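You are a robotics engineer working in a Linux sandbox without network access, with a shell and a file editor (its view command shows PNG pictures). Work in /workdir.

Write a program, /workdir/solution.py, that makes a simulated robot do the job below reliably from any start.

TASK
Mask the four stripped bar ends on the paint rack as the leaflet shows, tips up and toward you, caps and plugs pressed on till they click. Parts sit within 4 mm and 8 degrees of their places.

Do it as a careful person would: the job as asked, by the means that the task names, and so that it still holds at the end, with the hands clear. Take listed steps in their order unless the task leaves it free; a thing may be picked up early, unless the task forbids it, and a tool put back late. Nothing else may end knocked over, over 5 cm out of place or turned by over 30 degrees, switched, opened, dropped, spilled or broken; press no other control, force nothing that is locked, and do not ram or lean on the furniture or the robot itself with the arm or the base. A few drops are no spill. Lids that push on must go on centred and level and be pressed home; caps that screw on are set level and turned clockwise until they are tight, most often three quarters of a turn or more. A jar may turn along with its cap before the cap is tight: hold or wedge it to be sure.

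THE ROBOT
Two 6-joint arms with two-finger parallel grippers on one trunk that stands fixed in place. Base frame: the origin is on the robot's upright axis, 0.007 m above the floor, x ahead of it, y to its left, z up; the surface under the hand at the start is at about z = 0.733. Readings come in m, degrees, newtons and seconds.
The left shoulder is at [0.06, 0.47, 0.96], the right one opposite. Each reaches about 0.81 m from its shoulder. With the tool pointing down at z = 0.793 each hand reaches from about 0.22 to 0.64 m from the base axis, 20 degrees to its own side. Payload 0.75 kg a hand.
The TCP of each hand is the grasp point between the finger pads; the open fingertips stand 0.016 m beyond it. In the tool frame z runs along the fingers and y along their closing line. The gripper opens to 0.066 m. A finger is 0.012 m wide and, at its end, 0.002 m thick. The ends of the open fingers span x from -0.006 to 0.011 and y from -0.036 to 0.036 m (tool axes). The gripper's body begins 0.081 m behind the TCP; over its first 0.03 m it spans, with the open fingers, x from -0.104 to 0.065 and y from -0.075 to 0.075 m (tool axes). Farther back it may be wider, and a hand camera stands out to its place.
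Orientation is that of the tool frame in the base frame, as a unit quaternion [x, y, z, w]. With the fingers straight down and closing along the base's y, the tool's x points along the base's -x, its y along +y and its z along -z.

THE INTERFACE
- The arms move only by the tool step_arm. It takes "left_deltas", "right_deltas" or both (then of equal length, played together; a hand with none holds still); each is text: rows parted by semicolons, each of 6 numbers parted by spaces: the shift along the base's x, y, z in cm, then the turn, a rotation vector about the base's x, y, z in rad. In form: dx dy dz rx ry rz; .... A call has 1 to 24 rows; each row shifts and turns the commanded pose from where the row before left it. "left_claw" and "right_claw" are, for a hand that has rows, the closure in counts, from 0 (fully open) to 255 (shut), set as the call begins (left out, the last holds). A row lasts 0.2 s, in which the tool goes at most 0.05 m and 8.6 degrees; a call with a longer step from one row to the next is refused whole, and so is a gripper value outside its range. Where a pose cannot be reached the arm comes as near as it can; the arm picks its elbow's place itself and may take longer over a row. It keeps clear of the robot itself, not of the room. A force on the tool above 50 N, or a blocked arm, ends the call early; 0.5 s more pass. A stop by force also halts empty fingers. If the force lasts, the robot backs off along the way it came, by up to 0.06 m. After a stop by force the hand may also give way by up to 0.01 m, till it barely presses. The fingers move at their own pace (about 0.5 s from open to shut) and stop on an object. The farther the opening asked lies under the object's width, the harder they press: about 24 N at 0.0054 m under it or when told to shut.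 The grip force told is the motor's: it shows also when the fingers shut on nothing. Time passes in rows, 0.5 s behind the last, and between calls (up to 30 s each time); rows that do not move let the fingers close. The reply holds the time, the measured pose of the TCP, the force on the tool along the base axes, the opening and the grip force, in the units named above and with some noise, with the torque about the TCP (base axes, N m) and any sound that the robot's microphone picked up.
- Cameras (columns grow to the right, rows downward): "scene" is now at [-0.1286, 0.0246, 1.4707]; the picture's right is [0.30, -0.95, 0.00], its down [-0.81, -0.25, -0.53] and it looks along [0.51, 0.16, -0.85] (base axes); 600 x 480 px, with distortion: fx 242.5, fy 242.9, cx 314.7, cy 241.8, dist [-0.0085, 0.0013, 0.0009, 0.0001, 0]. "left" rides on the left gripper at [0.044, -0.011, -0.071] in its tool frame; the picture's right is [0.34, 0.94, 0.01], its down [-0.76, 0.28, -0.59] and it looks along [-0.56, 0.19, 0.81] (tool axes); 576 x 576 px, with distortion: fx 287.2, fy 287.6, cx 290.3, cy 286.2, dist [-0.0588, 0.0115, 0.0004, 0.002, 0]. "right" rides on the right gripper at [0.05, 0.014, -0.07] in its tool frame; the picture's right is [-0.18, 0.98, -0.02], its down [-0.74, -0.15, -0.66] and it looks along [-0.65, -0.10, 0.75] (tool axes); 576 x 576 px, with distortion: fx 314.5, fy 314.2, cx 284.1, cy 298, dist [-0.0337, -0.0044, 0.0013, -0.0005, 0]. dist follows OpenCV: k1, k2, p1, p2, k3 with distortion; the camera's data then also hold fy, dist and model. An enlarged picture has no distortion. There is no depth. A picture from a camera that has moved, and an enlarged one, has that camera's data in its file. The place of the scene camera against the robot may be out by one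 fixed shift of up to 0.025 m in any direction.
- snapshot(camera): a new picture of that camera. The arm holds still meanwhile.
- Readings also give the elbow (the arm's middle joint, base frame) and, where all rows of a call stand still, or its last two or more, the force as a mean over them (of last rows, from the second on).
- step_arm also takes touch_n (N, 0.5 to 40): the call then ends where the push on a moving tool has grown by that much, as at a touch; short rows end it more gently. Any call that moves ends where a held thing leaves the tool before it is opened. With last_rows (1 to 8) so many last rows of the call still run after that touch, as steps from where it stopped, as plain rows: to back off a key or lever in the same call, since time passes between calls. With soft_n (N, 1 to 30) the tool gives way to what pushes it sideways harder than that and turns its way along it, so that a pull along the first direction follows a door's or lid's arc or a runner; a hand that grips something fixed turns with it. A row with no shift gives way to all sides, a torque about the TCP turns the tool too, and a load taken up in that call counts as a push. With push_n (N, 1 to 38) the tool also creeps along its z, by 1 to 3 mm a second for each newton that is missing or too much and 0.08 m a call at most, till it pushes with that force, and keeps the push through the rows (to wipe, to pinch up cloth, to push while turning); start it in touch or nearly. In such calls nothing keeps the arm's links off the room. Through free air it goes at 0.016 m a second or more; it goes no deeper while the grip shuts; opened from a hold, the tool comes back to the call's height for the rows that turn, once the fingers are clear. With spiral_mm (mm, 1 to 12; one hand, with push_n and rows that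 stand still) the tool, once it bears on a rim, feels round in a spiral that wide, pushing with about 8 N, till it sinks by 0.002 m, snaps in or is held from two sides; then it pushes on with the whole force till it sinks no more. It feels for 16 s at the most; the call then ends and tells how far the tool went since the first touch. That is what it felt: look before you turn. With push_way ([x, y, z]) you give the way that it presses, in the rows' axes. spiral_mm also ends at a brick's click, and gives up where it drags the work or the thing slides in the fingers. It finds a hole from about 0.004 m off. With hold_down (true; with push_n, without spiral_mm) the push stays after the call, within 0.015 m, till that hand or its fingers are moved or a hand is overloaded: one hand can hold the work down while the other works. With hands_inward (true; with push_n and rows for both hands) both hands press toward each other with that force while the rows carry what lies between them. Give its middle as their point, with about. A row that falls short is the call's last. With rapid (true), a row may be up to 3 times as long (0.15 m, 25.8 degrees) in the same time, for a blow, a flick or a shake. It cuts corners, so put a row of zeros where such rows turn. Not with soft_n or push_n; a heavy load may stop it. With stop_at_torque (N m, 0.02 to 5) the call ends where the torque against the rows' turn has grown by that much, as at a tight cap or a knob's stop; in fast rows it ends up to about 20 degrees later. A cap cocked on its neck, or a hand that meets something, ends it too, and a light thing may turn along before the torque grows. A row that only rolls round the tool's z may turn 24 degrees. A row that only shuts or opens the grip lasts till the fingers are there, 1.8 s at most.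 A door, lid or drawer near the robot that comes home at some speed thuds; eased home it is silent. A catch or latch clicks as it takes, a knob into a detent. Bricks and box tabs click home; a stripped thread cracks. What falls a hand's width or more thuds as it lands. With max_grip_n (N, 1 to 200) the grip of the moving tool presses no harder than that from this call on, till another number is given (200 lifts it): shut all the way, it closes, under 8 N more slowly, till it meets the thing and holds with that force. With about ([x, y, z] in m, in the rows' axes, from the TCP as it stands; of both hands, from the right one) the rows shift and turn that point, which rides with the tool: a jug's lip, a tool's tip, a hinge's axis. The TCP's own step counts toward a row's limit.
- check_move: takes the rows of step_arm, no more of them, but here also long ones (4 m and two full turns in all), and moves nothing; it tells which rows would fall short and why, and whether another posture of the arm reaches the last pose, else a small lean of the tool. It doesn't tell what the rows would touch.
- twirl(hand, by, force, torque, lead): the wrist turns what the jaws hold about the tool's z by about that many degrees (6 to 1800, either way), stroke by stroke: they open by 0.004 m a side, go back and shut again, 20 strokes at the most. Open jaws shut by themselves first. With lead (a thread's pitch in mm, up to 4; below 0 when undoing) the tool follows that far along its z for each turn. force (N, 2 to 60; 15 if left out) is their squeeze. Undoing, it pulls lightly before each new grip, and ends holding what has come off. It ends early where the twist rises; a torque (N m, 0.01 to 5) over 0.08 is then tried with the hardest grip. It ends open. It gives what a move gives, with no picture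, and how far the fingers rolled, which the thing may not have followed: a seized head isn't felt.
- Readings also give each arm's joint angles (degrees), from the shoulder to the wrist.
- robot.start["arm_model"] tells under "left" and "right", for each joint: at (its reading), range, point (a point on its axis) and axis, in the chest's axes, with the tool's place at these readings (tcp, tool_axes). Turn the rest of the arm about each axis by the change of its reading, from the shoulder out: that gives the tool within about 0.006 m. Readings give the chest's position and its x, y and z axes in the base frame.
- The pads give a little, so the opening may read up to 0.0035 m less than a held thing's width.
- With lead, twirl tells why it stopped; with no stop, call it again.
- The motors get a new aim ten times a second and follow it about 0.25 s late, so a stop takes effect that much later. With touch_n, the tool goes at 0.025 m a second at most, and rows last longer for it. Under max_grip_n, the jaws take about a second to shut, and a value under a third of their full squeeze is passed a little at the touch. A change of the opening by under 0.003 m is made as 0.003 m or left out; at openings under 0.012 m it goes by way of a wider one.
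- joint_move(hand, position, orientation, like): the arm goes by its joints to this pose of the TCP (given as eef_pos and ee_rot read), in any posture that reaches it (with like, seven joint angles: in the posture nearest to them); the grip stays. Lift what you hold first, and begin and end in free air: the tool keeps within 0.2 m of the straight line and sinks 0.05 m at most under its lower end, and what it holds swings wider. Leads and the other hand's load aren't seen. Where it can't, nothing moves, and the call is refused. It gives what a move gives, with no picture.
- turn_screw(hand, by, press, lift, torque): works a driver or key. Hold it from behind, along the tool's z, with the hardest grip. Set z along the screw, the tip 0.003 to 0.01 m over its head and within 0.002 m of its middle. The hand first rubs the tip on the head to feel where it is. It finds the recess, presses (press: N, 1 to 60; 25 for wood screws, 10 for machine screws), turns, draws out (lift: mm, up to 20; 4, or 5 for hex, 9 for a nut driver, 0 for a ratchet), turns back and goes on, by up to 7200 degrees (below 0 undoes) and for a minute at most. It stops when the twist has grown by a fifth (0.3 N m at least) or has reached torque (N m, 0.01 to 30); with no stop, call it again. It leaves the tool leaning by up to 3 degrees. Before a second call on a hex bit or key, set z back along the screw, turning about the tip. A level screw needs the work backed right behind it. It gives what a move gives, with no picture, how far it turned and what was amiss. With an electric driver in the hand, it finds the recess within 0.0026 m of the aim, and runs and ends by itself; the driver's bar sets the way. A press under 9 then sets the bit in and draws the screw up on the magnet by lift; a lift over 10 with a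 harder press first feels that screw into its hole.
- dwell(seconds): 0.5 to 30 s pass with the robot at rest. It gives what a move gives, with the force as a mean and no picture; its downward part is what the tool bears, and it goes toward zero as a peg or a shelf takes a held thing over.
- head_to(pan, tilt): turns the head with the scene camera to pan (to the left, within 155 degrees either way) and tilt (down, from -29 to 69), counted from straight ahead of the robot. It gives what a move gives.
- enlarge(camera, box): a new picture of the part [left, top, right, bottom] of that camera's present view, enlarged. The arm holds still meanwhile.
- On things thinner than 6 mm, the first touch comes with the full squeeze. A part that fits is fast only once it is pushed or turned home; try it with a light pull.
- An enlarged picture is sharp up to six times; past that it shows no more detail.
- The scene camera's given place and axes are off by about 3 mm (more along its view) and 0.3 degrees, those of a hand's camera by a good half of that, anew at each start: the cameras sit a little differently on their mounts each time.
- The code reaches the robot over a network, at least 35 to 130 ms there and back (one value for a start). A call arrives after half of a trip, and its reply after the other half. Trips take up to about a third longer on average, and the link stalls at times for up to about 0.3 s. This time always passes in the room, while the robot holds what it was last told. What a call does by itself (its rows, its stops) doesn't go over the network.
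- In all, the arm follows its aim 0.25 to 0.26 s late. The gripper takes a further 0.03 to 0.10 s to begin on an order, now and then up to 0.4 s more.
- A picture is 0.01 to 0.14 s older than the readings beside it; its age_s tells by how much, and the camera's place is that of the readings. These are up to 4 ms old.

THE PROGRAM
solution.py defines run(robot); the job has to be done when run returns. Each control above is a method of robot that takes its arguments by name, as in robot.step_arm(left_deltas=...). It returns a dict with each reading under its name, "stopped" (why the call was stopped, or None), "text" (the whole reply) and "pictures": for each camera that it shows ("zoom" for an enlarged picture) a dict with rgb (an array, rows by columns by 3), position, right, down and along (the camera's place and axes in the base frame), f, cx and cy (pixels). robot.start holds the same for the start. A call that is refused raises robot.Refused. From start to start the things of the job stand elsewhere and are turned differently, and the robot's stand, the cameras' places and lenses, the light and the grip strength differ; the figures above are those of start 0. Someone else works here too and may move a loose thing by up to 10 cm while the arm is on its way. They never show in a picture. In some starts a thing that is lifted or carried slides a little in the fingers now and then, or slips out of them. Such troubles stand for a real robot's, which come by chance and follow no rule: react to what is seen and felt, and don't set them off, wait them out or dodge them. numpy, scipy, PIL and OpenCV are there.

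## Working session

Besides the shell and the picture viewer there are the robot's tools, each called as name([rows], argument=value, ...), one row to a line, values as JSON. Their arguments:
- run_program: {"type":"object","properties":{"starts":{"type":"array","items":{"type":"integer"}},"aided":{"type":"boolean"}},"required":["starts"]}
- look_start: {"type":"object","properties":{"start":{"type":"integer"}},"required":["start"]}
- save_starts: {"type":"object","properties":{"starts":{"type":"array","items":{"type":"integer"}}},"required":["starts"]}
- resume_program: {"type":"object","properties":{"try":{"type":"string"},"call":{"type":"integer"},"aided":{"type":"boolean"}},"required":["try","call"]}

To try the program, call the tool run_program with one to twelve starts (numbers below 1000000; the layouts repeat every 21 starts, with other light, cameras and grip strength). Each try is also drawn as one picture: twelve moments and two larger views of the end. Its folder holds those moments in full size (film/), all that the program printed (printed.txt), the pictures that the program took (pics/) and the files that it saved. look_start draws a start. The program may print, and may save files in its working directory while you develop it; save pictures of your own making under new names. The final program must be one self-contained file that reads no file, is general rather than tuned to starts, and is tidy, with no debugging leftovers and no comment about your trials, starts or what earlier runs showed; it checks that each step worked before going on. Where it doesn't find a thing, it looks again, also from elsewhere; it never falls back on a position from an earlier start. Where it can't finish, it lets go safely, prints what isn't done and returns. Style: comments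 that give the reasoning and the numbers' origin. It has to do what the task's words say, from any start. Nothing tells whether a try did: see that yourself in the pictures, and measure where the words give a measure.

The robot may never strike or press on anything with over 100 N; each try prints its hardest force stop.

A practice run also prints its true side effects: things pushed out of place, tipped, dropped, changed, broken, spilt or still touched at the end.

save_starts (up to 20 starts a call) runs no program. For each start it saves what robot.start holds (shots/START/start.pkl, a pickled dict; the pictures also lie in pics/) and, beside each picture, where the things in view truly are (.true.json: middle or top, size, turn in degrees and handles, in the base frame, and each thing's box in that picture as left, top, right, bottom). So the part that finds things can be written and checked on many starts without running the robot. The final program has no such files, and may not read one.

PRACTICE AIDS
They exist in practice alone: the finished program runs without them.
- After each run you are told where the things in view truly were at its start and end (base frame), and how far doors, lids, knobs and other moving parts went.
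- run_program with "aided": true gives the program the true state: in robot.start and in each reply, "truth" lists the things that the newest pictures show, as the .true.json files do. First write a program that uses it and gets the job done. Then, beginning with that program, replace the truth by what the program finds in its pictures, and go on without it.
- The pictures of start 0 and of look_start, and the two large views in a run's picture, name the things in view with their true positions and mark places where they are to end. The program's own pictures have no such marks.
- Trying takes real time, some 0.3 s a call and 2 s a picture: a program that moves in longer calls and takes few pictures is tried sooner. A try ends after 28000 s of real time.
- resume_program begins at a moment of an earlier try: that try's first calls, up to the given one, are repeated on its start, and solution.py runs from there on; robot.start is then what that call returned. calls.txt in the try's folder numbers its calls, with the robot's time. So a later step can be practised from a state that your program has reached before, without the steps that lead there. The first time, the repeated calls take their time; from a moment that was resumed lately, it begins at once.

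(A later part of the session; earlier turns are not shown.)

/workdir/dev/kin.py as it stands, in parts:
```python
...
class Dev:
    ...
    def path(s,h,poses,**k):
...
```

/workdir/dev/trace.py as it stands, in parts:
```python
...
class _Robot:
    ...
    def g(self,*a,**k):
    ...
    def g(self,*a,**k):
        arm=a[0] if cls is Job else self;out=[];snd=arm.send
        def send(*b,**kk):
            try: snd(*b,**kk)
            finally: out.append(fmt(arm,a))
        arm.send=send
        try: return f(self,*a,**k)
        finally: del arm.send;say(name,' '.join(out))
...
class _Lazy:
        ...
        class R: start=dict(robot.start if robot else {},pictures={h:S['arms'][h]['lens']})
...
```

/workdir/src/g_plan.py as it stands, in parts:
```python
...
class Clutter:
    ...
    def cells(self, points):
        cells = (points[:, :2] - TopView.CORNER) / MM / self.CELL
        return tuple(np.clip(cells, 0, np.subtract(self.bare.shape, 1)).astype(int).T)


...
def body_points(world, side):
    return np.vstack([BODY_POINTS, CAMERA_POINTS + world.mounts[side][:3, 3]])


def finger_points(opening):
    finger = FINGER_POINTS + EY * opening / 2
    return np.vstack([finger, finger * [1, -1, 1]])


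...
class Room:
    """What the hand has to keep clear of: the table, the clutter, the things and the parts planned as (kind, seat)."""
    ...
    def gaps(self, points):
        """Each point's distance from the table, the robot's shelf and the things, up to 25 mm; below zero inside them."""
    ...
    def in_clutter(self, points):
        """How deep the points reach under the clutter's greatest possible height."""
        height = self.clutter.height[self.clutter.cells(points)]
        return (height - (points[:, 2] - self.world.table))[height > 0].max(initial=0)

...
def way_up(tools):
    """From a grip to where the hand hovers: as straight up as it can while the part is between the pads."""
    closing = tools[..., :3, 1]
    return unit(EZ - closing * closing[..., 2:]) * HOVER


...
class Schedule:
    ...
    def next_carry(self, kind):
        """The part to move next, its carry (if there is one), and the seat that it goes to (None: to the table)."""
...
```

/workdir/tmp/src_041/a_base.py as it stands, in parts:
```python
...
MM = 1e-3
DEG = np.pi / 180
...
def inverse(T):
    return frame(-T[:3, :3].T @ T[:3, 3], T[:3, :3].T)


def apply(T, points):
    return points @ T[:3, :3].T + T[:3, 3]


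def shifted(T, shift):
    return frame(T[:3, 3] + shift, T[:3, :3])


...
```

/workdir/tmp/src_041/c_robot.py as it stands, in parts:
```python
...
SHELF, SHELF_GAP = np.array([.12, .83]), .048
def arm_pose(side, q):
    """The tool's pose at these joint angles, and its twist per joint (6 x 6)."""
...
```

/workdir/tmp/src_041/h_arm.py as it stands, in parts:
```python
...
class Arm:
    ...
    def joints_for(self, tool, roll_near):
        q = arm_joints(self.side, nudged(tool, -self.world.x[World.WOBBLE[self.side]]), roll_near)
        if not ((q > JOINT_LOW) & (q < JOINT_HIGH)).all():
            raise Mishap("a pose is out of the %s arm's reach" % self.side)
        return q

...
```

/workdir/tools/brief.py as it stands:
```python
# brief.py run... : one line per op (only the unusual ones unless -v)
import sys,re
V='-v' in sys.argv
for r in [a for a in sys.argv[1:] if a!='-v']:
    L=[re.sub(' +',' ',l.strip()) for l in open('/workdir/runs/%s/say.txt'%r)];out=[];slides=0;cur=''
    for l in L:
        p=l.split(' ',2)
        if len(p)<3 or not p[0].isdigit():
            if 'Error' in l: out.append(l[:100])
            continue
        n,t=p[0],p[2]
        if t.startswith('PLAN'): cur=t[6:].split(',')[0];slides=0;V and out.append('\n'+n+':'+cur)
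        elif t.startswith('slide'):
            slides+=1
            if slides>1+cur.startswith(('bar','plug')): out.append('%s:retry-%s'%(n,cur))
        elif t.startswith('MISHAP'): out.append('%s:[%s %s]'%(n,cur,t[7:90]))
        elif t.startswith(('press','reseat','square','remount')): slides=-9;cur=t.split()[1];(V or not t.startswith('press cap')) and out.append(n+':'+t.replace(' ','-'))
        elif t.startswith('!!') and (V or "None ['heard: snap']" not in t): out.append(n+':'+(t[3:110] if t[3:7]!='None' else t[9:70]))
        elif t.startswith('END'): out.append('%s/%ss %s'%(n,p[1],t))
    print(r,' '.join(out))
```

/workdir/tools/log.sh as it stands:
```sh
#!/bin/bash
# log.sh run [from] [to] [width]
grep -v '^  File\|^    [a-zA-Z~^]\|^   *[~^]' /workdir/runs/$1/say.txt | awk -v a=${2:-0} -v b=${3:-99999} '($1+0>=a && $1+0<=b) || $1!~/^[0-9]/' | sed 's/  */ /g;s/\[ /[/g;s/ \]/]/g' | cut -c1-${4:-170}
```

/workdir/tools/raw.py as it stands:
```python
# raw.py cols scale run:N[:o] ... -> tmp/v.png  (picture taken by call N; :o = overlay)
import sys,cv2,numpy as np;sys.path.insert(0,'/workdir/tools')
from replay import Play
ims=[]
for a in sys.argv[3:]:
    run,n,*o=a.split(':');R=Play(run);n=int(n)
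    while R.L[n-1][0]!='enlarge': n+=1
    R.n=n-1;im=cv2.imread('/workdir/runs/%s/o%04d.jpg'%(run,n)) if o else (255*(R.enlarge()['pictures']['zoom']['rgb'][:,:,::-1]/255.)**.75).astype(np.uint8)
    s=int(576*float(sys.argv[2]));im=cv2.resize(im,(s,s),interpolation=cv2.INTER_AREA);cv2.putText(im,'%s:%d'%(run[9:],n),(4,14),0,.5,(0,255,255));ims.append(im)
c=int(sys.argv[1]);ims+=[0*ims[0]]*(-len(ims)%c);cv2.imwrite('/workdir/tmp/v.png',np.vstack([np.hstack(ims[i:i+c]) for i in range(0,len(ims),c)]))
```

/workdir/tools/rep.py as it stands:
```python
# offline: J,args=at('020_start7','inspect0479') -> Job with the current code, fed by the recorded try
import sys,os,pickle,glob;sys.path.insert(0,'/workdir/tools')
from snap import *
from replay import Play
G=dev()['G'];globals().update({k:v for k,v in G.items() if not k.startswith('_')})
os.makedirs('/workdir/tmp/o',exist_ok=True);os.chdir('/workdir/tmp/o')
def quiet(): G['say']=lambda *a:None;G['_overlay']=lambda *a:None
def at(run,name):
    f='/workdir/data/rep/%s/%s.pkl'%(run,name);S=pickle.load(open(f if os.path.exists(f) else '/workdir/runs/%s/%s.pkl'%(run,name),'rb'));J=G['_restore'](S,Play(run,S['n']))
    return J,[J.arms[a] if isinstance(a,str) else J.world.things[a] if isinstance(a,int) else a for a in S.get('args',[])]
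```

```bash
cd /workdir && export OMP_NUM_THREADS=1 && sh tools/log.sh 041_start433 477 490 150; sh tools/log.sh 041_start429 366 396 170 | grep -v ' see ';  sh tools/log.sh 041_start429 446 462 170 | grep -v ' see '; timeout 100 python tools/raw.py 4 0.8 041_start429:400:o 041_start429:421:o 041_start429:431:o 041_start429:440:o
```

```text
 482 757.3 sight bar2 q 0.80 #13/26 [0.5 -0. 0.3] [-0.3 -0.4 0.]
 482 757.3 sight bar3 q 0.68 #12/26 [-0.1 0. -0.1] [0.1 -0. 0.]
 482 757.3 sight bar0 q 0.81 #12/26 [0.3 -0.3 0.4] [-0.4 0.1 0.2]
 482 757.3 sight bar1 q 0.80 #13/26 [-0.5 0.1 -0.7] [0. -0.1 -0.]
 482 757.3 see scene holder3:99/0 cap1:84/0 cap3:89/1 cap2:84/0 plug2:76/0 plug3:74/0 plug1:80/0 plug0:80/0 bar2:80/0 bar0:81/0 rack2:90/1 bar1:79/0 s
 482 757.3 sight cap0 None None
 482 757.3 sight cap0 None None
 482 757.3 sight cap0 None None
 482 757.3 sight cap0 None None
 482 757.3 sight cap0 None None
 482 757.3 sight cap0 None None
 482 757.3 sight cap0 None None
 482 757.3 sight cap0 None None
 482 757.3 search_by_hand ..
 482 757.3 PLAN (cap1,carry(right 1.7 pitch 40 from [0.355 0.086 0.741] to [0.616 -0.088 0.823]),1) cpu 0.9
 482 757.3 pick right cap1 carry(right 1.7 pitch 40 from [0.355 0.086 0.741] to [0.616 -0.088 0.823])
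 483 765.5 travel right [0.355 0.082 0.808] [0.1 -0.7 -4.3] [-0.3 0.1 -0.3] q [55. 48. 74. 45. 32. -68.] cpu 0.0
 484 765.5 see right cap1:70/3 wob [-0.1 -0.2 -0.2] [0. 0. -0.]
 485 768.0 line [0.3549 0.0827 0.7644] [0.2 1. 0.5] [0.1 0. 0.1] F [-5.8 -10. 5.3] w 43.2/0.1
 486 769.1 settle 1 [-0.4 -0.7 -0.] [-0.5 -0. 0.4] q [55. 53. 73. 49. 29. -74.]
 487 770.7 grip 30.0 F [-0.5 0.2 3.4] w 31.0/8.9
 488 773.0 line [0.3548 0.082 0.8084] [-0.6 -0.4 -0.3] [-0.2 0. -0.1] F [10.1 15.2 -9.3] w 31.2/8.3
 489 773.0 see right wob [-0.1 -0.2 -0.2] [0. 0. -0.]
 489 773.0 sight cap1 q 0.59 #57/69 [3.4 -0.6 -1.6] [-0.2 -0.5 -0.]
 489 773.0 held cap1 [11. 0.4 20.5] [-0.4 0.4 0.3] w 31.2
 489 773.0 mount right cap1 carry(right 1.7 pitch 40 from [0.355 0.086 0.741] to [0.616 -0.088 0.823]) 1
 490 777.1 travel right [0.612 -0.092 0.872] [0.5 -0.3 -0.2] [0.1 0.4 -0.2] q [31. 47. 63. 21. 33. -32.] cpu 0.1
 366 597.7 sight bar1 q 0.65 #34/69 [-0.3 -0. -0.1] [0.4 0.1 0.2]
 366 597.7 held bar1 [-40.5 -0.2 34.] [0.8 -0.2 -0.4] w 20.5
 367 599.9 line [0.5431 0.1061 0.8575] [-0.6 -0.2 0.7] [0.2 -0.1 -0.2] F [6.1 -5.2 4.5] w 20.5/26.0
 367 599.9 settle 0 [-0.6 -0.2 0.7] [0.2 -0.1 -0.2] q [-40. 49. 54. 10. 64. -33.]
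 368 599.9 sight bar1 q 0.64 #34/69 [-0.2 0. -0.1] [0.2 0.1 0.]
 368 599.9 held bar1 [-40.5 -0.2 34.1] [0.9 -0.3 -0.5] w 20.5
 376 609.9 settle 8 [-0.7 0.1 0.2] [-0.1 0.6 0.] q [-40. 49. 54. 10. 64. -33.]
 380 615.4 slide 32.6/1.6 31.9/1.5 28.6/1.3* 23.8/1.0*
 381 615.4 sight bar1 q 0.67 #32/69 [-0.8 0.5 6.6] [1.1 7.2 -0.3]
 381 615.4 held bar1 [-43.2 -0.6 27.9] [0. -0. -0.] w 20.5
 383 619.2 line [0.543 0.1061 0.8595] [2.2 -0.8 0.9] [-0.4 -0.3 0.2] F [-3.7 3.3 -8.4] w 20.5/26.7
 384 620.8 line [0.543 0.1061 0.8595] [-1.8 1.8 -0.1] [0.5 0.2 -0.1] F [-2.2 3.8 -6.5] w 20.5/26.6
 385 620.8 sight bar1 q 0.71 #34/69 [-0.2 -0.1 -0.2] [-0.2 -0.1 -0.]
 385 620.8 held bar1 [-43.3 -0.6 28.] [-0.1 0.1 0.] w 20.5
 386 622.9 line [0.5442 0.1058 0.857] [1.7 -0.3 0.5] [-0.1 -0.7 -0.] F [-25.1 19.5 -3.2] w 20.5/26.7
 387 624.1 settle 1 [-1.5 1. 0.7] [0.2 0.2 0.1] q [-39. 56. 39. 6. 79. -30.]
 388 624.1 sight bar1 q 0.68 #34/69 [0. 0. -0.1] [0.2 -0. -0.]
 388 624.1 held bar1 [-43.3 -0.6 28.1] [-0.1 0.1 0.] w 20.5
 396 634.0 settle 8 [-0.5 -1. 1.4] [-0.1 0.5 0.1] q [-39. 57. 38. 6. 79. -30.]
 449 716.6 slide 15.9/0.9 10.2/0.7 3.2/0.3 -0.5/0.5
 450 718.2 grip 31.7 F [11.4 -7.2 2.1] w 32.0/0.0
 451 720.6 line [0.5475 0.1186 0.8651] [1.1 -0.3 2.6] [-0.1 -0.1 -0.1] F [-5.3 3.2 -7.2] w 32.0/0.1
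 452 720.6 sight bar1 q 0.52 #19/95 [3.6 -0.7 -25.3] [-2.3 -11.3 -1.1]
 452 720.6 inspect bar1 proud -1.5 home True owed 0 skew [-4.2]
 452 720.6 PLAN (bar3,carry(right 1.2 pitch 16 from [0.534 -0.159 0.741] to [0.561 -0.081 0.795]),0) cpu 0.5
 452 720.6 pick right bar3 carry(right 1.2 pitch 16 from [0.534 -0.159 0.741] to [0.561 -0.081 0.795])
 453 727.1 travel left [0.3 0.45 1.05] [0. -0.9 1.9] [0.1 -0.5 0.1] q [-5. -23. 114. 0. 88. -5.] cpu 0.0
 454 731.7 travel right [0.483 -0.159 0.808] [-1.7 1.3 -2.4] [-0.1 0.4 -0.1] q [39. 35. 90. -12. 38. 58.] cpu 0.0
 456 734.4 line [0.4843 -0.1527 0.7641] [-0.4 -0.3 -0.4] [0.2 0.1 -0.1] F [-9.3 -8.4 5.9] w 31.5/0.1
 456 734.4 settle 0 [-0.4 -0.5 0.6] [0.2 0.1 -0.1] q [40. 41. 89. -13. 33. 61.]
 457 735.6 grip 13.7 F [-6.9 -6.2 3.8] w 20.5/26.4
 458 738.0 line [0.4836 -0.1582 0.8084] [0.3 -1.6 -0.9] [-0.3 0.4 -0.2] F [12.3 10. -8.9] w 20.5/26.5
 459 738.0 sight bar3 q 0.54 #34/69 [-0. -0.2 -0.2] [0.9 -0.1 0.4]
 459 738.0 held bar3 [-40.8 -1.5 36.7] [0.6 0.1 -0.5] w 20.5
 459 738.0 mount right bar3 carry(right 1.2 pitch 16 from [0.534 -0.159 0.741] to [0.561 -0.081 0.795]) 0
 460 741.9 travel right [0.512 -0.075 0.87] [0.8 0.5 -0.5] [0.1 -0.2 0.3] q [44. 44. 60. -9. 59. 58.] cpu 0.1
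 461 741.9 sight bar3 q 0.57 #34/69 [-0. 0. -0.1] [0.2 0. 0.]
 461 741.9 held bar3 [-40.7 -1.5 36.7] [0.7 0.1 -0.5] w 20.5
 462 744.0 line [0.5123 -0.0755 0.8604] [-0.6 -0.7 0.4] [-0.1 -0.1 -0.] F [2.6 2.5 4.9] w 20.5/26.4
 462 744.0 settle 0 [-0.6 -0.7 0.4] [-0.1 -0.1 -0.] q [44. 44. 61. -9. 58. 58.]
```

View /workdir/tmp/v.png

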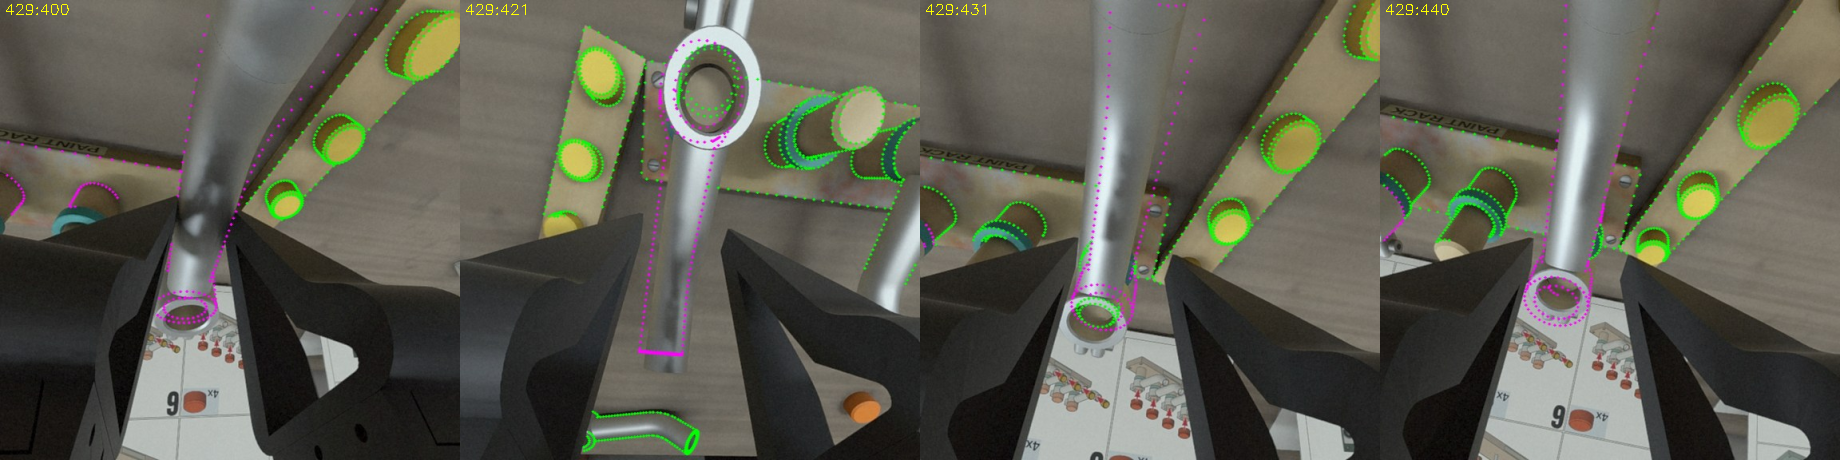

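```bash
cd /workdir && cat src/h_arm.py
```

```text
# ---------------------------------------------------------------- moving

def friction(q):
    """How far each joint's command has to lead it to move it, and how far gravity takes it along.

    Measured by reversing the joints; both grow with the lever of the weight that a joint bears.
    """
    forearm = .7 * FOREARM * np.sin(q[1] + q[2])
    whole = forearm + UPPER_ARM[0] * np.cos(q[1]) + UPPER_ARM[2] * np.sin(q[1])
    return (np.array([.12, .5 + 1.65 * whole, .33 + .5 * forearm, .06, .16, .02]) * DEG,
            np.array([0, 3 * whole, 2.7 * forearm, 0, 0, 0]) * DEG)


STIFFNESS = np.array([43, 265, 227, 78, 37, 10.4])      # N m a radian, from how the joints give under load
SCATTER = np.array([.06, .12, .16, .05, .1, .05]) * DEG  # of where a joint that was moved comes to rest
STILL = np.zeros(6)


def past_straight_wrist(path):
    """The robot finds its joints from the poses, which near a straight wrist leave both rolls open.

    So the wrist is taken through there in one row of 8 degrees, with the other joints at rest.
    """
    path = path[:1] + [q for q in path[1:-1] if abs(q[4]) > 4 * DEG] + path[-1:]
    safe = path[:1]
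    for a, b in zip(path, path[1:]):
        if a[4] * b[4] < 0:
            straight = a + (b - a) * a[4] / (a[4] - b[4])
            safe += [straight + np.eye(6)[4] * np.sign(q[4]) * 4 * DEG for q in (a, b)]
        safe.append(b)
    return safe


class Arm:
    """Moves one tool to true poses.

    A joint starts to move only once its command leads it by its friction band. So the rows carry
    that lead along, and turn it round wherever the joint turns round. The joints are also springs
    of very different stiffness: to push straight, each is wound up by its own share of the force.
    """

    def __init__(self, robot, world, side):
        self.robot, self.world, self.side = robot, world, side
        self.lens = robot.start["pictures"][side]
        self.lead = np.zeros(6)    # command less joint angle, without gravity's share
        self.strain = np.zeros(6)  # the part of the lead that is meant to push
        self.asked = WIDEST        # the opening that the grip was last told
        self.parted = WIDEST       # the opening that the fingers came with, and let go with
        self.wary = False          # it was stopped, and hasn't got away from there yet
        self.reply = robot.start

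    @property
    def q(self):
        return self.world.joints[self.side] + self.world.x[World.OFFSETS[self.side]]

    @property
    def tool(self):
        return self.world.tool(self.side)[0]

    @property
    def opening(self):
        return self.world.opening[self.side]

    @property
    def holds(self):
        return self.opening > self.asked + .5 * MM and self.world.squeeze[self.side] > 2

    def joints_for(self, tool, roll_near):
        q = arm_joints(self.side, nudged(tool, -self.world.x[World.WOBBLE[self.side]]), roll_near)
        if not ((q > JOINT_LOW) & (q < JOINT_HIGH)).all():
            raise Mishap("a pose is out of the %s arm's reach" % self.side)
        return q

    def send(self, rows, opening=None, **options):
        """Play rows of twists (m, rad)."""
        if opening is not None:
            self.asked = opening
            options[self.side + "_claw"] = int(np.clip(round(255 * (1 - opening / WIDEST)), 0, 255))
        for first in range(0, len(rows), 24):
            options[self.side + "_deltas"] = ";".join(
                "%.2f %.2f %.2f %.3f %.3f %.3f" % (*row[:3] * 100, *row[3:]) for row in rows[first:first + 24])
            self.reply = self.robot.step_arm(**options)
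            self.world.read(self.reply)
            stopped = self.reply["stopped"]
            if stopped or "out of reach" in self.reply["text"]:
                self.lead, self.strain = STILL, STILL  # the robot has set the command to where the arm is
                self.wary = bool(stopped)
                raise (Mishap if stopped else FellShort)("the %s arm was %s" % (self.side, stopped or "out of reach"))

    def rows(self, commands):
        """Rows that take the command from the first of these true joint angles through the others.

        A stop takes effect 0.25 s late. So a hand that may still be caught sets out slowly.
        """
        offsets = self.world.x[World.OFFSETS[self.side]]
        at, *goals = (arm_pose(self.side, q)[0] for q in past_straight_wrist([q - offsets for q in commands]))
        rows = []
        for goal in goals:
            whole, stride = twist_between(at, goal), .006 if self.wary and len(rows) < 14 else .049
            for left in range(int(max(np.linalg.norm(whole[:3]) / stride, np.linalg.norm(whole[3:]) / .147)), -1, -1):
                row = twist_between(at, goal) / (left + 1)
                rows.append(np.r_[row[:3].round(4), row[3:].round(3)])  # as the robot rounds them
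                at = nudged(at, rows[-1])
        return rows

    def follow(self, path, opening=None, strain=None):
        """Go through a list of true joint angles; in touch with something if a strain is given."""
        start = q = self.q
        band, sag = friction(q)
        # A joint that is to stay is eased off its band's edge, or the command's jitter would move it.
        idle = np.maximum(band - 2.5 * SCATTER, 0)
        lead, way = np.clip(self.lead - self.strain, -idle, idle), np.zeros(6)
        commands, strains = [q + self.lead - sag], np.linspace(self.strain, STILL if strain is None else strain, len(path) + 1)
        for goal, self.strain in zip(path, strains[1:]):
            way = np.where(abs(goal - q) > .02 * DEG, np.sign(goal - q), way)
            if len(commands) == 1:
                commands.append(q + np.where(way, way * band, lead) + strains[0] - sag)
            q, (band, sag) = goal, friction(goal)
            commands.append(q + np.where(way, way * band, lead) + self.strain - sag)
        self.send(self.rows(commands) + [STILL], opening)
        self.lead = commands[-1] + sag - self.q
        if strain is None:  # in free air a joint that has moved shows where its band ends
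            gone = abs(self.q - start)
            self.wary &= gone[:3].max() < 5 * DEG
            trust = np.clip(gone / DEG, .4, 1) * (gone > SCATTER / 2) * abs(way)
            self.lead = np.clip(self.lead + trust * (way * band - self.lead), -band, band)

    def line(self, goal, step=10 * MM, **options):
        start, path = self.tool, [self.q]
        whole = twist_between(start, goal)
        n = int(max(np.linalg.norm(whole[:3]) / step, np.linalg.norm(whole[3:]) / .1)) + 1
        for i in range(n):
            path.append(self.joints_for(nudged(start, whole * (i + 1) / n), path[-1][3]))
        self.follow(eased(path)[1:], **options)

    def correction(self, goal, point, axis, across, along):
        """How far the tool's `point` is from where goal puts it, in units of the given distances
        (and of 0.7 degrees), and the joint angles that set it right.

        Each of the big joints scatters by a mm at the tool, so it is moved only where that pays.
        """
        weight = np.eye(6) / (.7 * DEG)
        weight[:3, :3] = (np.eye(3) - np.outer(axis, axis)) / across + np.outer(axis, axis) / along
        weight = weight @ lever(goal[:3, :3] @ point)
        now, per_joint = arm_pose(self.side, self.q)
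        error, A = weight @ twist_between(self.tool, goal), weight @ per_joint
        choices = []
        for big in product((0, 1), repeat=3):
            used, change, rest = A * np.r_[big, 1, 1, 1], np.zeros(6), error
            for _ in range(2):
                change += np.linalg.solve(used.T @ used + np.eye(6) / (8 * DEG) ** 2, used.T @ rest)
                rest = error - weight @ twist_between(now, arm_pose(self.side, self.q + change)[0])
            choices.append((rest @ rest + np.sum((used * SCATTER) ** 2) / 2, tuple(change)))
        return max(np.linalg.norm(error[:3]), np.linalg.norm(error[3:]) / 1.5), self.q + min(choices)[1]

    def settle(self, goal, point=PAD, axis=EZ, across=.7 * MM, along=1.2 * MM, tries=8):
        """Edge the tool on until its `point` is within these distances of where goal puts it.

        Returns whether it came near that. A hand that stays 7 mm off is caught, and isn't driven on.
        """
        for done in range(tries + 1):
            error, q = self.correction(goal, point, axis, across, along)
            caught = done > 0 and np.linalg.norm(apply(goal, point) - apply(self.tool, point)) > 7 * MM
            if error < 1 + .08 * done or caught or done == tries:
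                return error < 3 and not caught
            self.follow([q])

    def back_off(self, goal):
        """Draw back from something in the way. The first move may do little more than take the load off."""
        for _ in range(2):
            self.line(goal, 6 * MM)

    def pushing(self, force, point):
        """The strain with which the tool pushes by this force at its `point`."""
        tool, per_joint = arm_pose(self.side, self.q)
        return force @ (lever(tool[:3, :3] @ point) @ per_joint)[:3] / STIFFNESS

    def wiggle(self, q, point):
        """A path round these joint angles on which the wrist takes the tool's `point` about 2 mm out."""
        tool, per_joint = arm_pose(self.side, q)
        levers = np.linalg.norm((lever(tool[:3, :3] @ point) @ per_joint)[:3, 3:5], axis=0)
        roll, pitch = np.eye(6)[3:5] * np.minimum(2 * MM / levers, DEG)[:, None]
        return [q + pitch, q + roll, q - pitch, q - roll, q]

    def bear_on(self, q, direction, point, forces):
        """From these joint angles push with each of the forces in turn, till something clicks or gives way.

        The command is moved against any sideways drift of the tool's `point`. Returns the last force.
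        """
        world, (band, sag) = self.world, friction(q)
        snaps, (tool, per_joint) = world.snaps[world.at_pin], arm_pose(self.side, q)
        per_shift = np.linalg.pinv(lever(tool[:3, :3] @ point) @ per_joint, .005)[:, :3]
        with suppress(Mishap):  # the robot's own limit may end the push
            for force in forces:
                self.strain = self.pushing(direction * force, point)
                command = q + self.strain + np.clip(2 * self.strain, -band, band) - sag
                self.send(self.rows([self.q + self.lead - sag, command]) + [STILL])
                self.lead = command + sag - self.q
                drift = apply(arm_pose(self.side, self.q)[0], point) - apply(tool, point)
                if world.snaps[world.at_pin] > snaps or np.linalg.norm(drift) > 9 * MM:
                    break
                q = q - .6 * per_shift @ (drift - direction * (drift @ direction))
            self.relax()
        return force

    def relax(self):
        """Stop pushing, so that the hand won't jump when it lets go."""
        if self.strain.any() or (abs(self.lead) > friction(self.q)[0] + .7 * DEG).any():
            self.follow([self.q], strain=STILL)

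    def grip(self, opening, gently=False):
        """Under a force limit the fingers close more slowly, and so don't strike what they are to hold lightly."""
        limit = 14 if gently else 200
        try:
            self.send(2 * [STILL], opening, max_grip_n=limit)
        except Mishap:  # a jolt as the fingers meet a part can stop the call
            self.send(2 * [STILL], opening, max_grip_n=limit)

    def picture(self, points=None):
        """A picture from this hand, enlarged on these points if there are any."""
        world, lens = self.world, self.lens
        size = np.shape(lens["rgb"])[0]
        middle, half = np.full(2, size / 2), size / 2
        if points is not None:
            seen = apply(inverse(self.tool @ world.mounts[self.side]), points)
            seen[:, 2] = np.maximum(seen[:, 2], .02)
            pixels = np.clip(lens["f"] * seen[:, :2] / seen[:, 2:] + (lens["cx"], lens["cy"]), 0, size)
            half = min(np.ptp(pixels, axis=0).max() / 2 + lens["f"] * .025 / seen[:, 2].mean(), half)
            middle = np.clip((pixels.min(0) + pixels.max(0)) / 2, half, size - half)
        box = [int(edge) for edge in np.r_[middle - half, middle + half]]
        reply = self.robot.enlarge(camera=self.side, box=box)
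        world.hear(reply)
        picture = Picture(self.side, reply["pictures"]["zoom"])
        tool = picture.told @ inverse(world.mounts[self.side])
        world.joints[self.side] = refined_joints(self.side, world.joints[self.side], tool)
        world.prepare(picture)
        return picture
```

```bash
cd /workdir && export OMP_NUM_THREADS=1 && grep -n last_place src/*.py; sh tools/log.sh 041_start432 100 114 170 | grep -v ' see '; echo; sh tools/log.sh 041_start436 122 134 170 | grep -v ' see '; echo; python tools/brief.py -v 041_start434 041_start430 | cut -c1-250 | head -40
```

```text
src/e_world.py:11:        self.last_place = np.zeros(2)  # where it was when it went missing
src/e_world.py:62:        thing.known, thing.last_place = False, self.pose(thing)[:2, 3]
src/i_job.py:197:        lost = [thing.last_place for thing in world.things if not thing.known]
 105 179.9 slide 26.9/3.3 26.7/5.0 23.1/1.7* 17.8/0.8* 12.0/1.3* 7.0/1.3* 4.2/1.4* 3.2/1.3* -0.2/0.8*
 106 179.9 sight spindle0 q 0.71 #34/69 [-0.6 0.2 0.3] [0.3 0.7 -0.]
 106 179.9 held spindle0 [10.1 0. 56.5] [-0. 0.1 0.] w 21.4
 108 182.7 grip 32.7 F [-3.1 -2.3 1.6] w 32.4/0.0
 109 185.1 line [0.5695 -0.2007 0.8625] [1.3 0.3 0.6] [-0.1 -0.2 0.2] F [-1.3 -1.4 -7.9] w 32.4/0.1
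 110 185.1 sight spindle0 q 0.75 #2/78 [0.2 -0.1 0.4] [0.2 -0.3 -77.8]
 110 185.1 inspect spindle0 proud 1.2 home True owed 0 skew []
 110 185.1 PLAN (spindle2,carry(right 2.2 pitch 72 from [0.379 -0.103 0.74] to [0.6 -0.01 0.759]),3) cpu 0.7
 110 185.1 pick right spindle2 carry(right 2.2 pitch 72 from [0.379 -0.103 0.74] to [0.6 -0.01 0.759])
 110 185.1 !! TIGHT -5.3 clutter 0
 112 192.4 travel right [0.374 -0.11 0.845] [-0.7 0.8 -1.9] [-0.4 0.1 -0.2] q [50. 29. 133. 2. -55. -1.] cpu 0.1
 114 195.2 line [0.3727 -0.1101 0.8007] [-1.5 -0.6 0.7] [0. 0.2 0.4] F [-5.8 -4.7 8.8] w 32.4/0.1

 124 210.7 slide 23.5/1.5 23.4/1.3 17.0/2.2* 9.1/0.7* 1.3/1.0* 0.3/0.4*
 125 210.7 sight spindle1 q 0.72 #58/69 [-0.1 -0.1 -0.] [-0.1 0.3 -0.]
 125 210.7 held spindle1 [9.5 -0.1 53.1] [-0. -0.1 -0.] w 19.6
 127 213.2 grip 30.7 F [-0.3 -1.7 0.8] w 30.6/0.1
 128 215.6 line [0.5531 0.2074 0.8576] [-1.3 1. 0.3] [0.2 -0.1 -0.1] F [-2.8 1. -7.9] w 30.6/0.0
 129 215.6 sight spindle1 q 0.78 #0/78 [-0.3 0. 1.4] [0.1 0.1 36.]
 129 215.6 inspect spindle1 proud 1.0 home True owed 0 skew []
 129 215.6 PLAN (spindle0,carry(right 3.6 pitch 72 from [0.385 -0.215 0.744] to [0.566 0.089 0.761]),1) cpu 0.3
 129 215.6 pick right spindle0 carry(right 3.6 pitch 72 from [0.385 -0.215 0.744] to [0.566 0.089 0.761])
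 130 221.1 travel left [0.3 0.45 1.054] [0.8 -0. 2.5] [0.1 -0.5 -0.1] q [-5. -23. 113. 0. 89. -5.] cpu 0.0
 130 221.1 !! TIGHT 18.8 clutter 111
 132 227.4 travel right [0.384 -0.207 0.844] [0.1 2. -0.9] [0.5 0.5 0.1] q [58. 57. 67. -46. 113. 140.] cpu 0.0
 134 230.1 line [0.3839 -0.207 0.8011] [-0.3 -0.2 0.3] [-0.2 -0.2 0.1] F [-8.1 -14.1 6.7] w 30.6/0.1

041_start434 
32:spindle3 69:retry-spindle3 86:retry-spindle3 106:retry-spindle3 
110:spindle1 
143:spindle2 
174:spindle0 
211:collar2 234:press-collar2 
246:collar0 277:retry-collar0 291:retry-collar0 298:press-collar0 
311:collar3 
333:collar1 363:press-collar1 
390:cap2 
407:bar1 
437:bar0 
468:bar3 
496:bar2 
545:cap3 578:press-cap3 587:press-cap3 602:'heard: snap'] 
605:cap1 629:press-cap1 637:'heard: snap'] 
640:cap0 667:press-cap0 674:'heard: snap'] 
678:cap2 704:press-cap2 713:'heard: snap'] 
723:plug3 744:'heard: snap'] 
749:plug0 772:'heard: snap'] 
776:plug2 809:retry-plug2 810:retry-plug2 812:'heard: pop'] 813:'heard: snap'] 817:press-cap0 833:press-cap0 846:reseat-plug2 860:'heard: snap'] 
864:plug1 
881:plug1 903:'heard: snap'] 915:square-bar2 940:square-bar0 963/1459.2s END cpu 72 real 1269
041_start430 
32:spindle0 
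59:spindle1 
87:spindle3 
120:spindle2 
161:collar0 186:press-collar0 
198:collar2 
219:collar3 
249:collar1 
281:cap1 
294:bar0 
310:bar0 
336:bar2 
364:bar3 
395:bar1 
432:cap0 458:press-cap0 472:'heard: snap'] 
475:cap1 501:press-cap1 517:'heard: snap'] 
```

```bash
cd /workdir && export OMP_NUM_THREADS=1 && cat > tmp/t1.py <<'EOF'
import sys;sys.path.insert(0,'/workdir/tools')
from clut import *
for run,name in (('041_start432','s0110'),('041_start436','s0129')):
    J,_=at(run,name);J.robot=None;W=J.world
    t,c,num=J.schedule.next_carry('spindle');arm=J.arms[c.side];tool=c.start@inverse(c.held);goal=arm.joints_for(shifted(tool,way_up(tool)),0)
    hand=np.vstack([finger_points(c.opening),body_points(W,arm.side)]);R=Room(W,J.clutter)
    rows=G['_route'](R,arm.side,arm.q,goal,hand);print(run,SHELF,SHELF_GAP)
    for q in [arm.q]+rows:
        P=apply(arm_pose(arm.side,q)[0],hand);g=R.gaps(P);h=J.clutter.height[J.clutter.cells(P)]-(P[:,2]-W.table)
        if g.min()<.012 or R.in_clutter(P)>0: print((q/DEG).round(),arm_pose(arm.side,q)[0][:3,3].round(3),'%.1f'%(g.min()/MM),P[g.argmin()].round(3),'%.0f'%(R.in_clutter(P)/MM),P[h.argmax()].round(3))
EOF
timeout 200 python -u tmp/t1.py; sh tools/log.sh 041_start434 32 110 190 | grep -v ' see \| held ' ; grep -n '!!' runs/041_start430/say.txt | cut -c1-260 | grep -v "heard: snap'\]$"
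```

```text
041_start432 [0.12 0.83] 0.048
[ 26.  47.  55.   5.  72. -44.] [ 0.571 -0.201  0.863] 11.2 [ 0.553 -0.202  0.846] 90 [ 0.641 -0.231  0.94 ]
[ 27.  46.  59.   5.  66. -42.] [ 0.57  -0.19   0.854] 6.2 [ 0.584 -0.203  0.837] 0 [ 0.553 -0.19   0.836]
[ 28.  45.  62.   5.  60. -39.] [ 0.569 -0.179  0.845] 6.3 [ 0.582 -0.194  0.835] 0 [ 0.553 -0.179  0.826]
[ 29.  44.  66.   5.  53. -37.] [ 0.567 -0.169  0.837] 8.1 [ 0.582 -0.194  0.838] 0 [ 0.551 -0.168  0.817]
[ 31.  44.  70.   5.  47. -35.] [ 0.563 -0.16   0.83 ] 7.7 [ 0.574 -0.191  0.841] 0 [ 0.549 -0.157  0.81 ]
[ 32.  43.  74.   4.  41. -33.] [ 0.559 -0.151  0.823] 1.7 [ 0.577 -0.153  0.832] 0 [ 0.545 -0.147  0.803]
[ 33.  42.  77.   4.  35. -31.] [ 0.554 -0.142  0.818] -4.9 [ 0.574 -0.144  0.807] 0 [ 0.541 -0.138  0.797]
[ 34.  41.  81.   4.  29. -29.] [ 0.547 -0.134  0.813] -4.3 [ 0.573 -0.143  0.827] 0 [ 0.536 -0.129  0.792]
[ 35.  40.  85.   4.  23. -27.] [ 0.54  -0.127  0.809] 2.8 [ 0.565 -0.137  0.824] 0 [ 0.529 -0.121  0.788]
[ 36.  39.  89.   4.  17. -25.] [ 0.532 -0.121  0.806] 11.9 [ 0.557 -0.137  0.837] 0 [ 0.522 -0.113  0.785]
[ 39.  37. 100.   3.  -1. -19.] [ 0.502 -0.106  0.803] 8.6 [ 0.392 -0.112  0.822] 0 [ 0.495 -0.096  0.782]
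[ 41.  36. 104.   3.  -7. -17.] [ 0.491 -0.103  0.804] 3.8 [ 0.38  -0.108  0.819] 0 [ 0.484 -0.091  0.783]
[ 42.  35. 107.   3. -13. -15.] [ 0.478 -0.1    0.806] 3.5 [ 0.367 -0.106  0.818] 0 [ 0.472 -0.088  0.786]
[ 43.  34. 111.   3. -19. -13.] [ 0.465 -0.099  0.809] 4.8 [ 0.39  -0.116  0.81 ] 0 [ 0.459 -0.085  0.789]
[ 44.  33. 115.   3. -25. -11.] [ 0.451 -0.098  0.812] -2.6 [ 0.387 -0.108  0.809] 0 [ 0.374 -0.152  0.792]
[ 45.  33. 119.   2. -31.  -9.] [ 0.437 -0.099  0.817] -3.7 [ 0.385 -0.103  0.808] 0 [ 0.36  -0.152  0.792]
[ 46.  32. 122.   2. -37.  -7.] [ 0.422 -0.1    0.823] -2.1 [ 0.386 -0.097  0.81 ] 0 [ 0.346 -0.152  0.793]
[ 47.  31. 126.   2. -43.  -5.] [ 0.406 -0.102  0.829] 0.6 [ 0.379 -0.094  0.815] 0 [ 0.331 -0.152  0.795]
[ 48.  30. 130.   2. -49.  -3.] [ 0.39  -0.106  0.837] 7.7 [ 0.375 -0.09   0.822] 0 [ 0.316 -0.154  0.798]
041_start436 [0.12 0.83] 0.048
[ 25.   8.  96. -18.  98.  56.] [ 0.375 -0.39   1.004] 25.0 [ 0.419 -0.363  1.043] 19 [ 0.384 -0.335  1.015]
[ 27.  11.  93. -20. 100.  63.] [ 0.383 -0.379  0.994] 25.0 [ 0.427 -0.351  1.033] 40 [ 0.388 -0.335  0.994]
[ 30.  15.  91. -22. 101.  69.] [ 0.389 -0.366  0.985] 25.0 [ 0.433 -0.338  1.022] 60 [ 0.392 -0.335  0.974]
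[ 32.  19.  89. -24. 102.  76.] [ 0.395 -0.353  0.974] 25.0 [ 0.438 -0.323  1.012] 75 [ 0.398 -0.329  0.959]
[ 35.  23.  87. -26. 103.  82.] [ 0.399 -0.339  0.963] 25.0 [ 0.442 -0.308  1.001] 95 [ 0.399 -0.336  0.939]
[ 37.  27.  85. -29. 104.  89.] [ 0.402 -0.325  0.952] 25.0 [ 0.444 -0.293  0.989] 96 [ 0.404 -0.323  0.928]
[ 40.  30.  82. -31. 105.  95.] [ 0.405 -0.31   0.94 ] 25.0 [ 0.445 -0.276  0.978] 102 [ 0.385 -0.322  0.932]
[ 42.  34.  80. -33. 106. 102.] [ 0.406 -0.295  0.927] 25.0 [ 0.443 -0.259  0.966] 107 [ 0.393 -0.314  0.927]
 32 74.5 travel right [0.3 -0.45 1.048] [0.8 2.9 2.4] [-0.2 0. 0.8] q [6. -22. 114. -0. 88. 5.] cpu 0.0
 32 74.5 known 22 off [-0.13 -0.05 -0.33 -1.59 -2.29 -1.25 -1.06 0.02 -0.35 0.78 0.68 -2.46] sd [0.1 0.15 0.23 0.07 0.19 0.25 0.09 0.24 0.33 0.08 0.23 0.26] z 0.7382 k 1.0050
 32 74.5 PLAN (spindle3,carry(left 1.8 pitch -40 from [0.298 0.319 0.738] to [0.619 0.068 0.756]),1) cpu 0.9
 32 74.5 pick left spindle3 carry(left 1.8 pitch -40 from [0.298 0.319 0.738] to [0.619 0.068 0.756])
 33 79.9 travel left [0.306 0.316 0.835] [1.4 -0.6 -0.4] [0.2 -0.3 0.1] q [-28. 29. 104. -6. 87. -7.] cpu 0.0
 35 82.7 line [0.3064 0.3156 0.7917] [-1. 1.9 0.2] [0.3 0.2 -0.1] F [1.7 -1.4 4.3] w 31.0/0.0
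 36 83.9 settle 1 [-0.6 0.2 0.] [-0.4 0. -0.] q [-28. 35. 104. -6. 80. -6.]
 37 85.6 grip 13.2 F [-9.6 4.1 6.] w 20.1/25.9
 38 88.0 line [0.3066 0.3156 0.8359] [1.5 -0.8 0.3] [-0.1 -0.1 0.1] F [0.2 -0.2 -8.6] w 20.1/26.2
 39 88.0 sight spindle3 q 0.72 #34/69 [0.9 0.7 0.5] [1.1 -0. 0.]
 39 88.0 mount left spindle3 carry(left 1.8 pitch -40 from [0.298 0.319 0.738] to [0.619 0.068 0.756]) 1
 41 97.1 travel left [0.611 0.071 0.851] [-1.7 0. -3.] [-0. 0.3 0.4] q [-40. 53. 55. 22. 38. 145.] cpu 0.2
 42 97.1 sight spindle3 q 0.68 #34/69 [0.6 1.2 0.3] [1.1 -0.5 -0.]
 43 99.2 line [0.6113 0.0707 0.8408] [0.2 -0.3 0.7] [-0. -0. -0.1] F [-5.2 3.3 4.4] w 20.1/26.7
 43 99.2 settle 0 [0.2 -0.3 0.7] [-0. -0. -0.1] q [-40. 53. 55. 24. 36. 144.]
 44 99.2 sight spindle3 q 0.72 #35/69 [-7.4 1. -0.5] [0.7 6.1 -1.8]
 46 101.9 settle 2 [0.1 0.9 0.6] [-0.1 -0.2 0.1] q [-40. 57. 47. 18. 46. 150.]
 52 112.3 slide 25.6/0.6 25.8/1.0 25.7/1.8* 25.8/1.6* 25.8/1.1* 25.9/1.0*
 54 115.3 line [0.6097 0.0716 0.8447] [-0.3 1.1 0.5] [-0. 0.3 0.1] F [9.6 -7.2 -7.] w 20.1/26.6
 55 116.9 line [0.6097 0.0716 0.8447] [-0.6 0.3 -4.3] [0.1 0.4 -0.1] F [-19.5 16. 1.] w 20.1/26.4
 56 116.9 sight spindle3 q 0.63 #35/69 [-5.1 2.5 0.3] [2. 4.4 -1.]
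 57 118.8 line [0.6102 0.0715 0.8426] [1.1 -1.4 0.5] [-0.1 -0.1 0.1] F [-18. 16.1 1.7] w 20.1/26.3
 57 118.8 settle 0 [1.1 -1.4 0.5] [-0.1 -0.1 0.1] q [-40. 57. 45. 18. 48. 151.]
 58 118.8 sight spindle3 q 0.54 #33/69 [7.2 -0.9 -1.5] [-0.6 -5.7 0.1]
 60 121.6 settle 2 [-0.5 -0.2 0.4] [-0.1 -0.4 0.3] q [-40. 54. 55. 25. 37. 143.]
 69 133.2 slide 24.7/1.6 21.0/1.0 21.5/0.7 19.5/0.3* 13.4/0.3* 7.9/0.3* 2.3/0.5* 1.4/0.3* 0.5/0.3*
 70 133.2 sight spindle3 q 0.73 #35/69 [-7.1 1. 2.] [0.8 5.6 3.]
 72 137.3 line [0.6117 0.0706 0.8456] [-0.6 -1.4 1.3] [-0.2 -0.1 -0.] F [1.2 0.7 -7.9] w 20.1/26.3
 73 138.9 line [0.6117 0.0706 0.8456] [0.1 -1.8 1.4] [-0. -0.2 -0.1] F [-11.3 9.4 3.] w 20.1/26.7
 74 138.9 sight spindle3 q 0.61 #35/69 [-5.3 2.2 0.3] [1.9 4.5 0.2]
 75 141.0 line [0.6101 0.0718 0.8427] [0.2 0.7 -0.1] [0. -0.2 -0.2] F [-18.3 15.2 0.5] w 20.1/26.4
 75 141.0 settle 0 [0.2 0.7 -0.1] [0. -0.2 -0.2] q [-40. 57. 46. 19. 47. 151.]
 76 141.0 sight spindle3 q 0.57 #57/69 [0.1 0.2 -4.3] [-0.1 -0. 1.3]
 80 146.1 settle 4 [0.2 -0.6 -0.9] [-0.1 -0. -0.1] q [-40. 57. 46. 18. 47. 151.]
 86 156.5 slide 21.9/2.5 21.7/1.2 21.5/0.1* 21.5/0.7* 21.8/1.5* 21.8/1.6*
 88 159.7 line [0.6105 0.072 0.849] [0.3 0.7 -0.] [0.1 0.2 0.5] F [2.6 -3. -7.7] w 20.1/26.5
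 89 161.3 line [0.6105 0.072 0.849] [-2.6 -0.3 -0.5] [-0.2 0.4 -0.3] F [23.1 -21.1 -4.9] w 20.1/26.3
 90 161.3 sight spindle3 q 0.53 #33/69 [-2.3 2.1 5.2] [1. -0.2 0.2]
 91 163.4 line [0.6084 0.0739 0.8418] [2. 1.3 2.6] [-0.1 -0.2 -0.1] F [-0.8 1. 3.6] w 20.1/26.6
 92 164.7 settle 1 [0.5 -0.2 0.9] [-0. -0.2 -0.1] q [-40. 56. 47. 20. 47. 151.]
 93 164.7 sight spindle3 q 0.64 #10/69 [8.9 -4.2 0.5] [-2.5 -5.4 0.2]
 98 171.0 settle 5 [-0.9 -0.3 -0.8] [0.4 -0.3 0.1] q [-40. 54. 55. 25. 36. 143.]
 106 180.6 slide 24.5/0.9 22.5/0.7 20.6/0.3 18.9/0.2 13.4/0.2 7.6/0.3 1.1/0.4 0.9/0.3
 107 180.6 sight spindle3 q 0.71 #35/69 [-6.8 1.7 -0.6] [1.4 5.6 0.7]
 108 181.9 grip 31.2 F [5.4 -3.8 1.5] w 31.0/0.0
 109 184.3 line [0.6099 0.072 0.8487] [-0.7 -2.2 0.8] [0.2 -0.3 -0.4] F [2.6 -3.1 -6.6] w 31.0/0.0
 110 184.3 sight spindle3 q 0.76 #0/78 [0.3 -0. 0.5] [-0.3 -0.1 -151.9]
 110 184.3 inspect spindle3 proud 0.3 home True owed 0 skew []
 110 184.3 PLAN (spindle1,carry(left 1.5 pitch 24 from [0.384 0.317 0.738] to [0.608 0.128 0.756]),2) cpu 0.7
 110 184.3 pick left spindle1 carry(left 1.5 pitch 24 from [0.384 0.317 0.738] to [0.608 0.128 0.756])
694: 640 1017.4    !! None ['heard: pop']
710: 666 1052.3    !! stopped in row 3 (left hand): the force on the tool passed its limit at 50 N (the readings are from after the stop); the commanded pose is now the measured one ['stopped in row 3 (left hand): the force on the tool passed its limit at 50 N
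722: 687 1081.4    !! stopped in row 5 (left hand): the force on the tool passed its limit at 50 N (the readings are from after the stop); the commanded pose is now the measured one ['stopped in row 5 (left hand): the force on the tool passed its limit at 50 N
738: 698 1103.4    !! None ['heard: pop']
```

```bash
cd /workdir && export OMP_NUM_THREADS=1 && cat tools/bypitch.py | head -30; timeout 100 python tools/bypitch.py 2>&1 | head -70; timeout 100 python tools/raw.py 4 0.7 041_start434:42:o 041_start434:44:o 041_start434:70:o 041_start434:107:o
```

```text
import re,glob,sys,collections,numpy as np
kind=sys.argv[1];D=collections.defaultdict(list)
for f in sorted(glob.glob('/workdir/runs/%s_start*/say.txt'%sys.argv[2])):
    for blk in open(f).read().split('PLAN')[1:]:
        m=re.search(r' mount \w+ %s\d carry\(\w+ ([\d.]+) pitch (-?\d+)'%kind,blk)
        if not m: continue
        first=blk[m.end():].split('inspect')[0];sl=re.findall(r'slide (.*)',first)
        D[int(m[2])].append((float(m[1]),len(sl),sum(s.count('*') for s in sl),blk.count('remount'),blk.count('MISHAP')-blk.count('injected'),len(re.findall(' (?:press|reseat) '+kind,blk))))
print('pitch n cost slides stalls remounts mishaps presses')
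for p in sorted(D): a=np.array(D[p]);print(p,len(a),a.mean(0).round(2))
Traceback (most recent call last):
  File "/workdir/tools/bypitch.py", line 2, in <module>
    kind=sys.argv[1];D=collections.defaultdict(list)
         ~~~~~~~~^^^
IndexError: list index out of range
```

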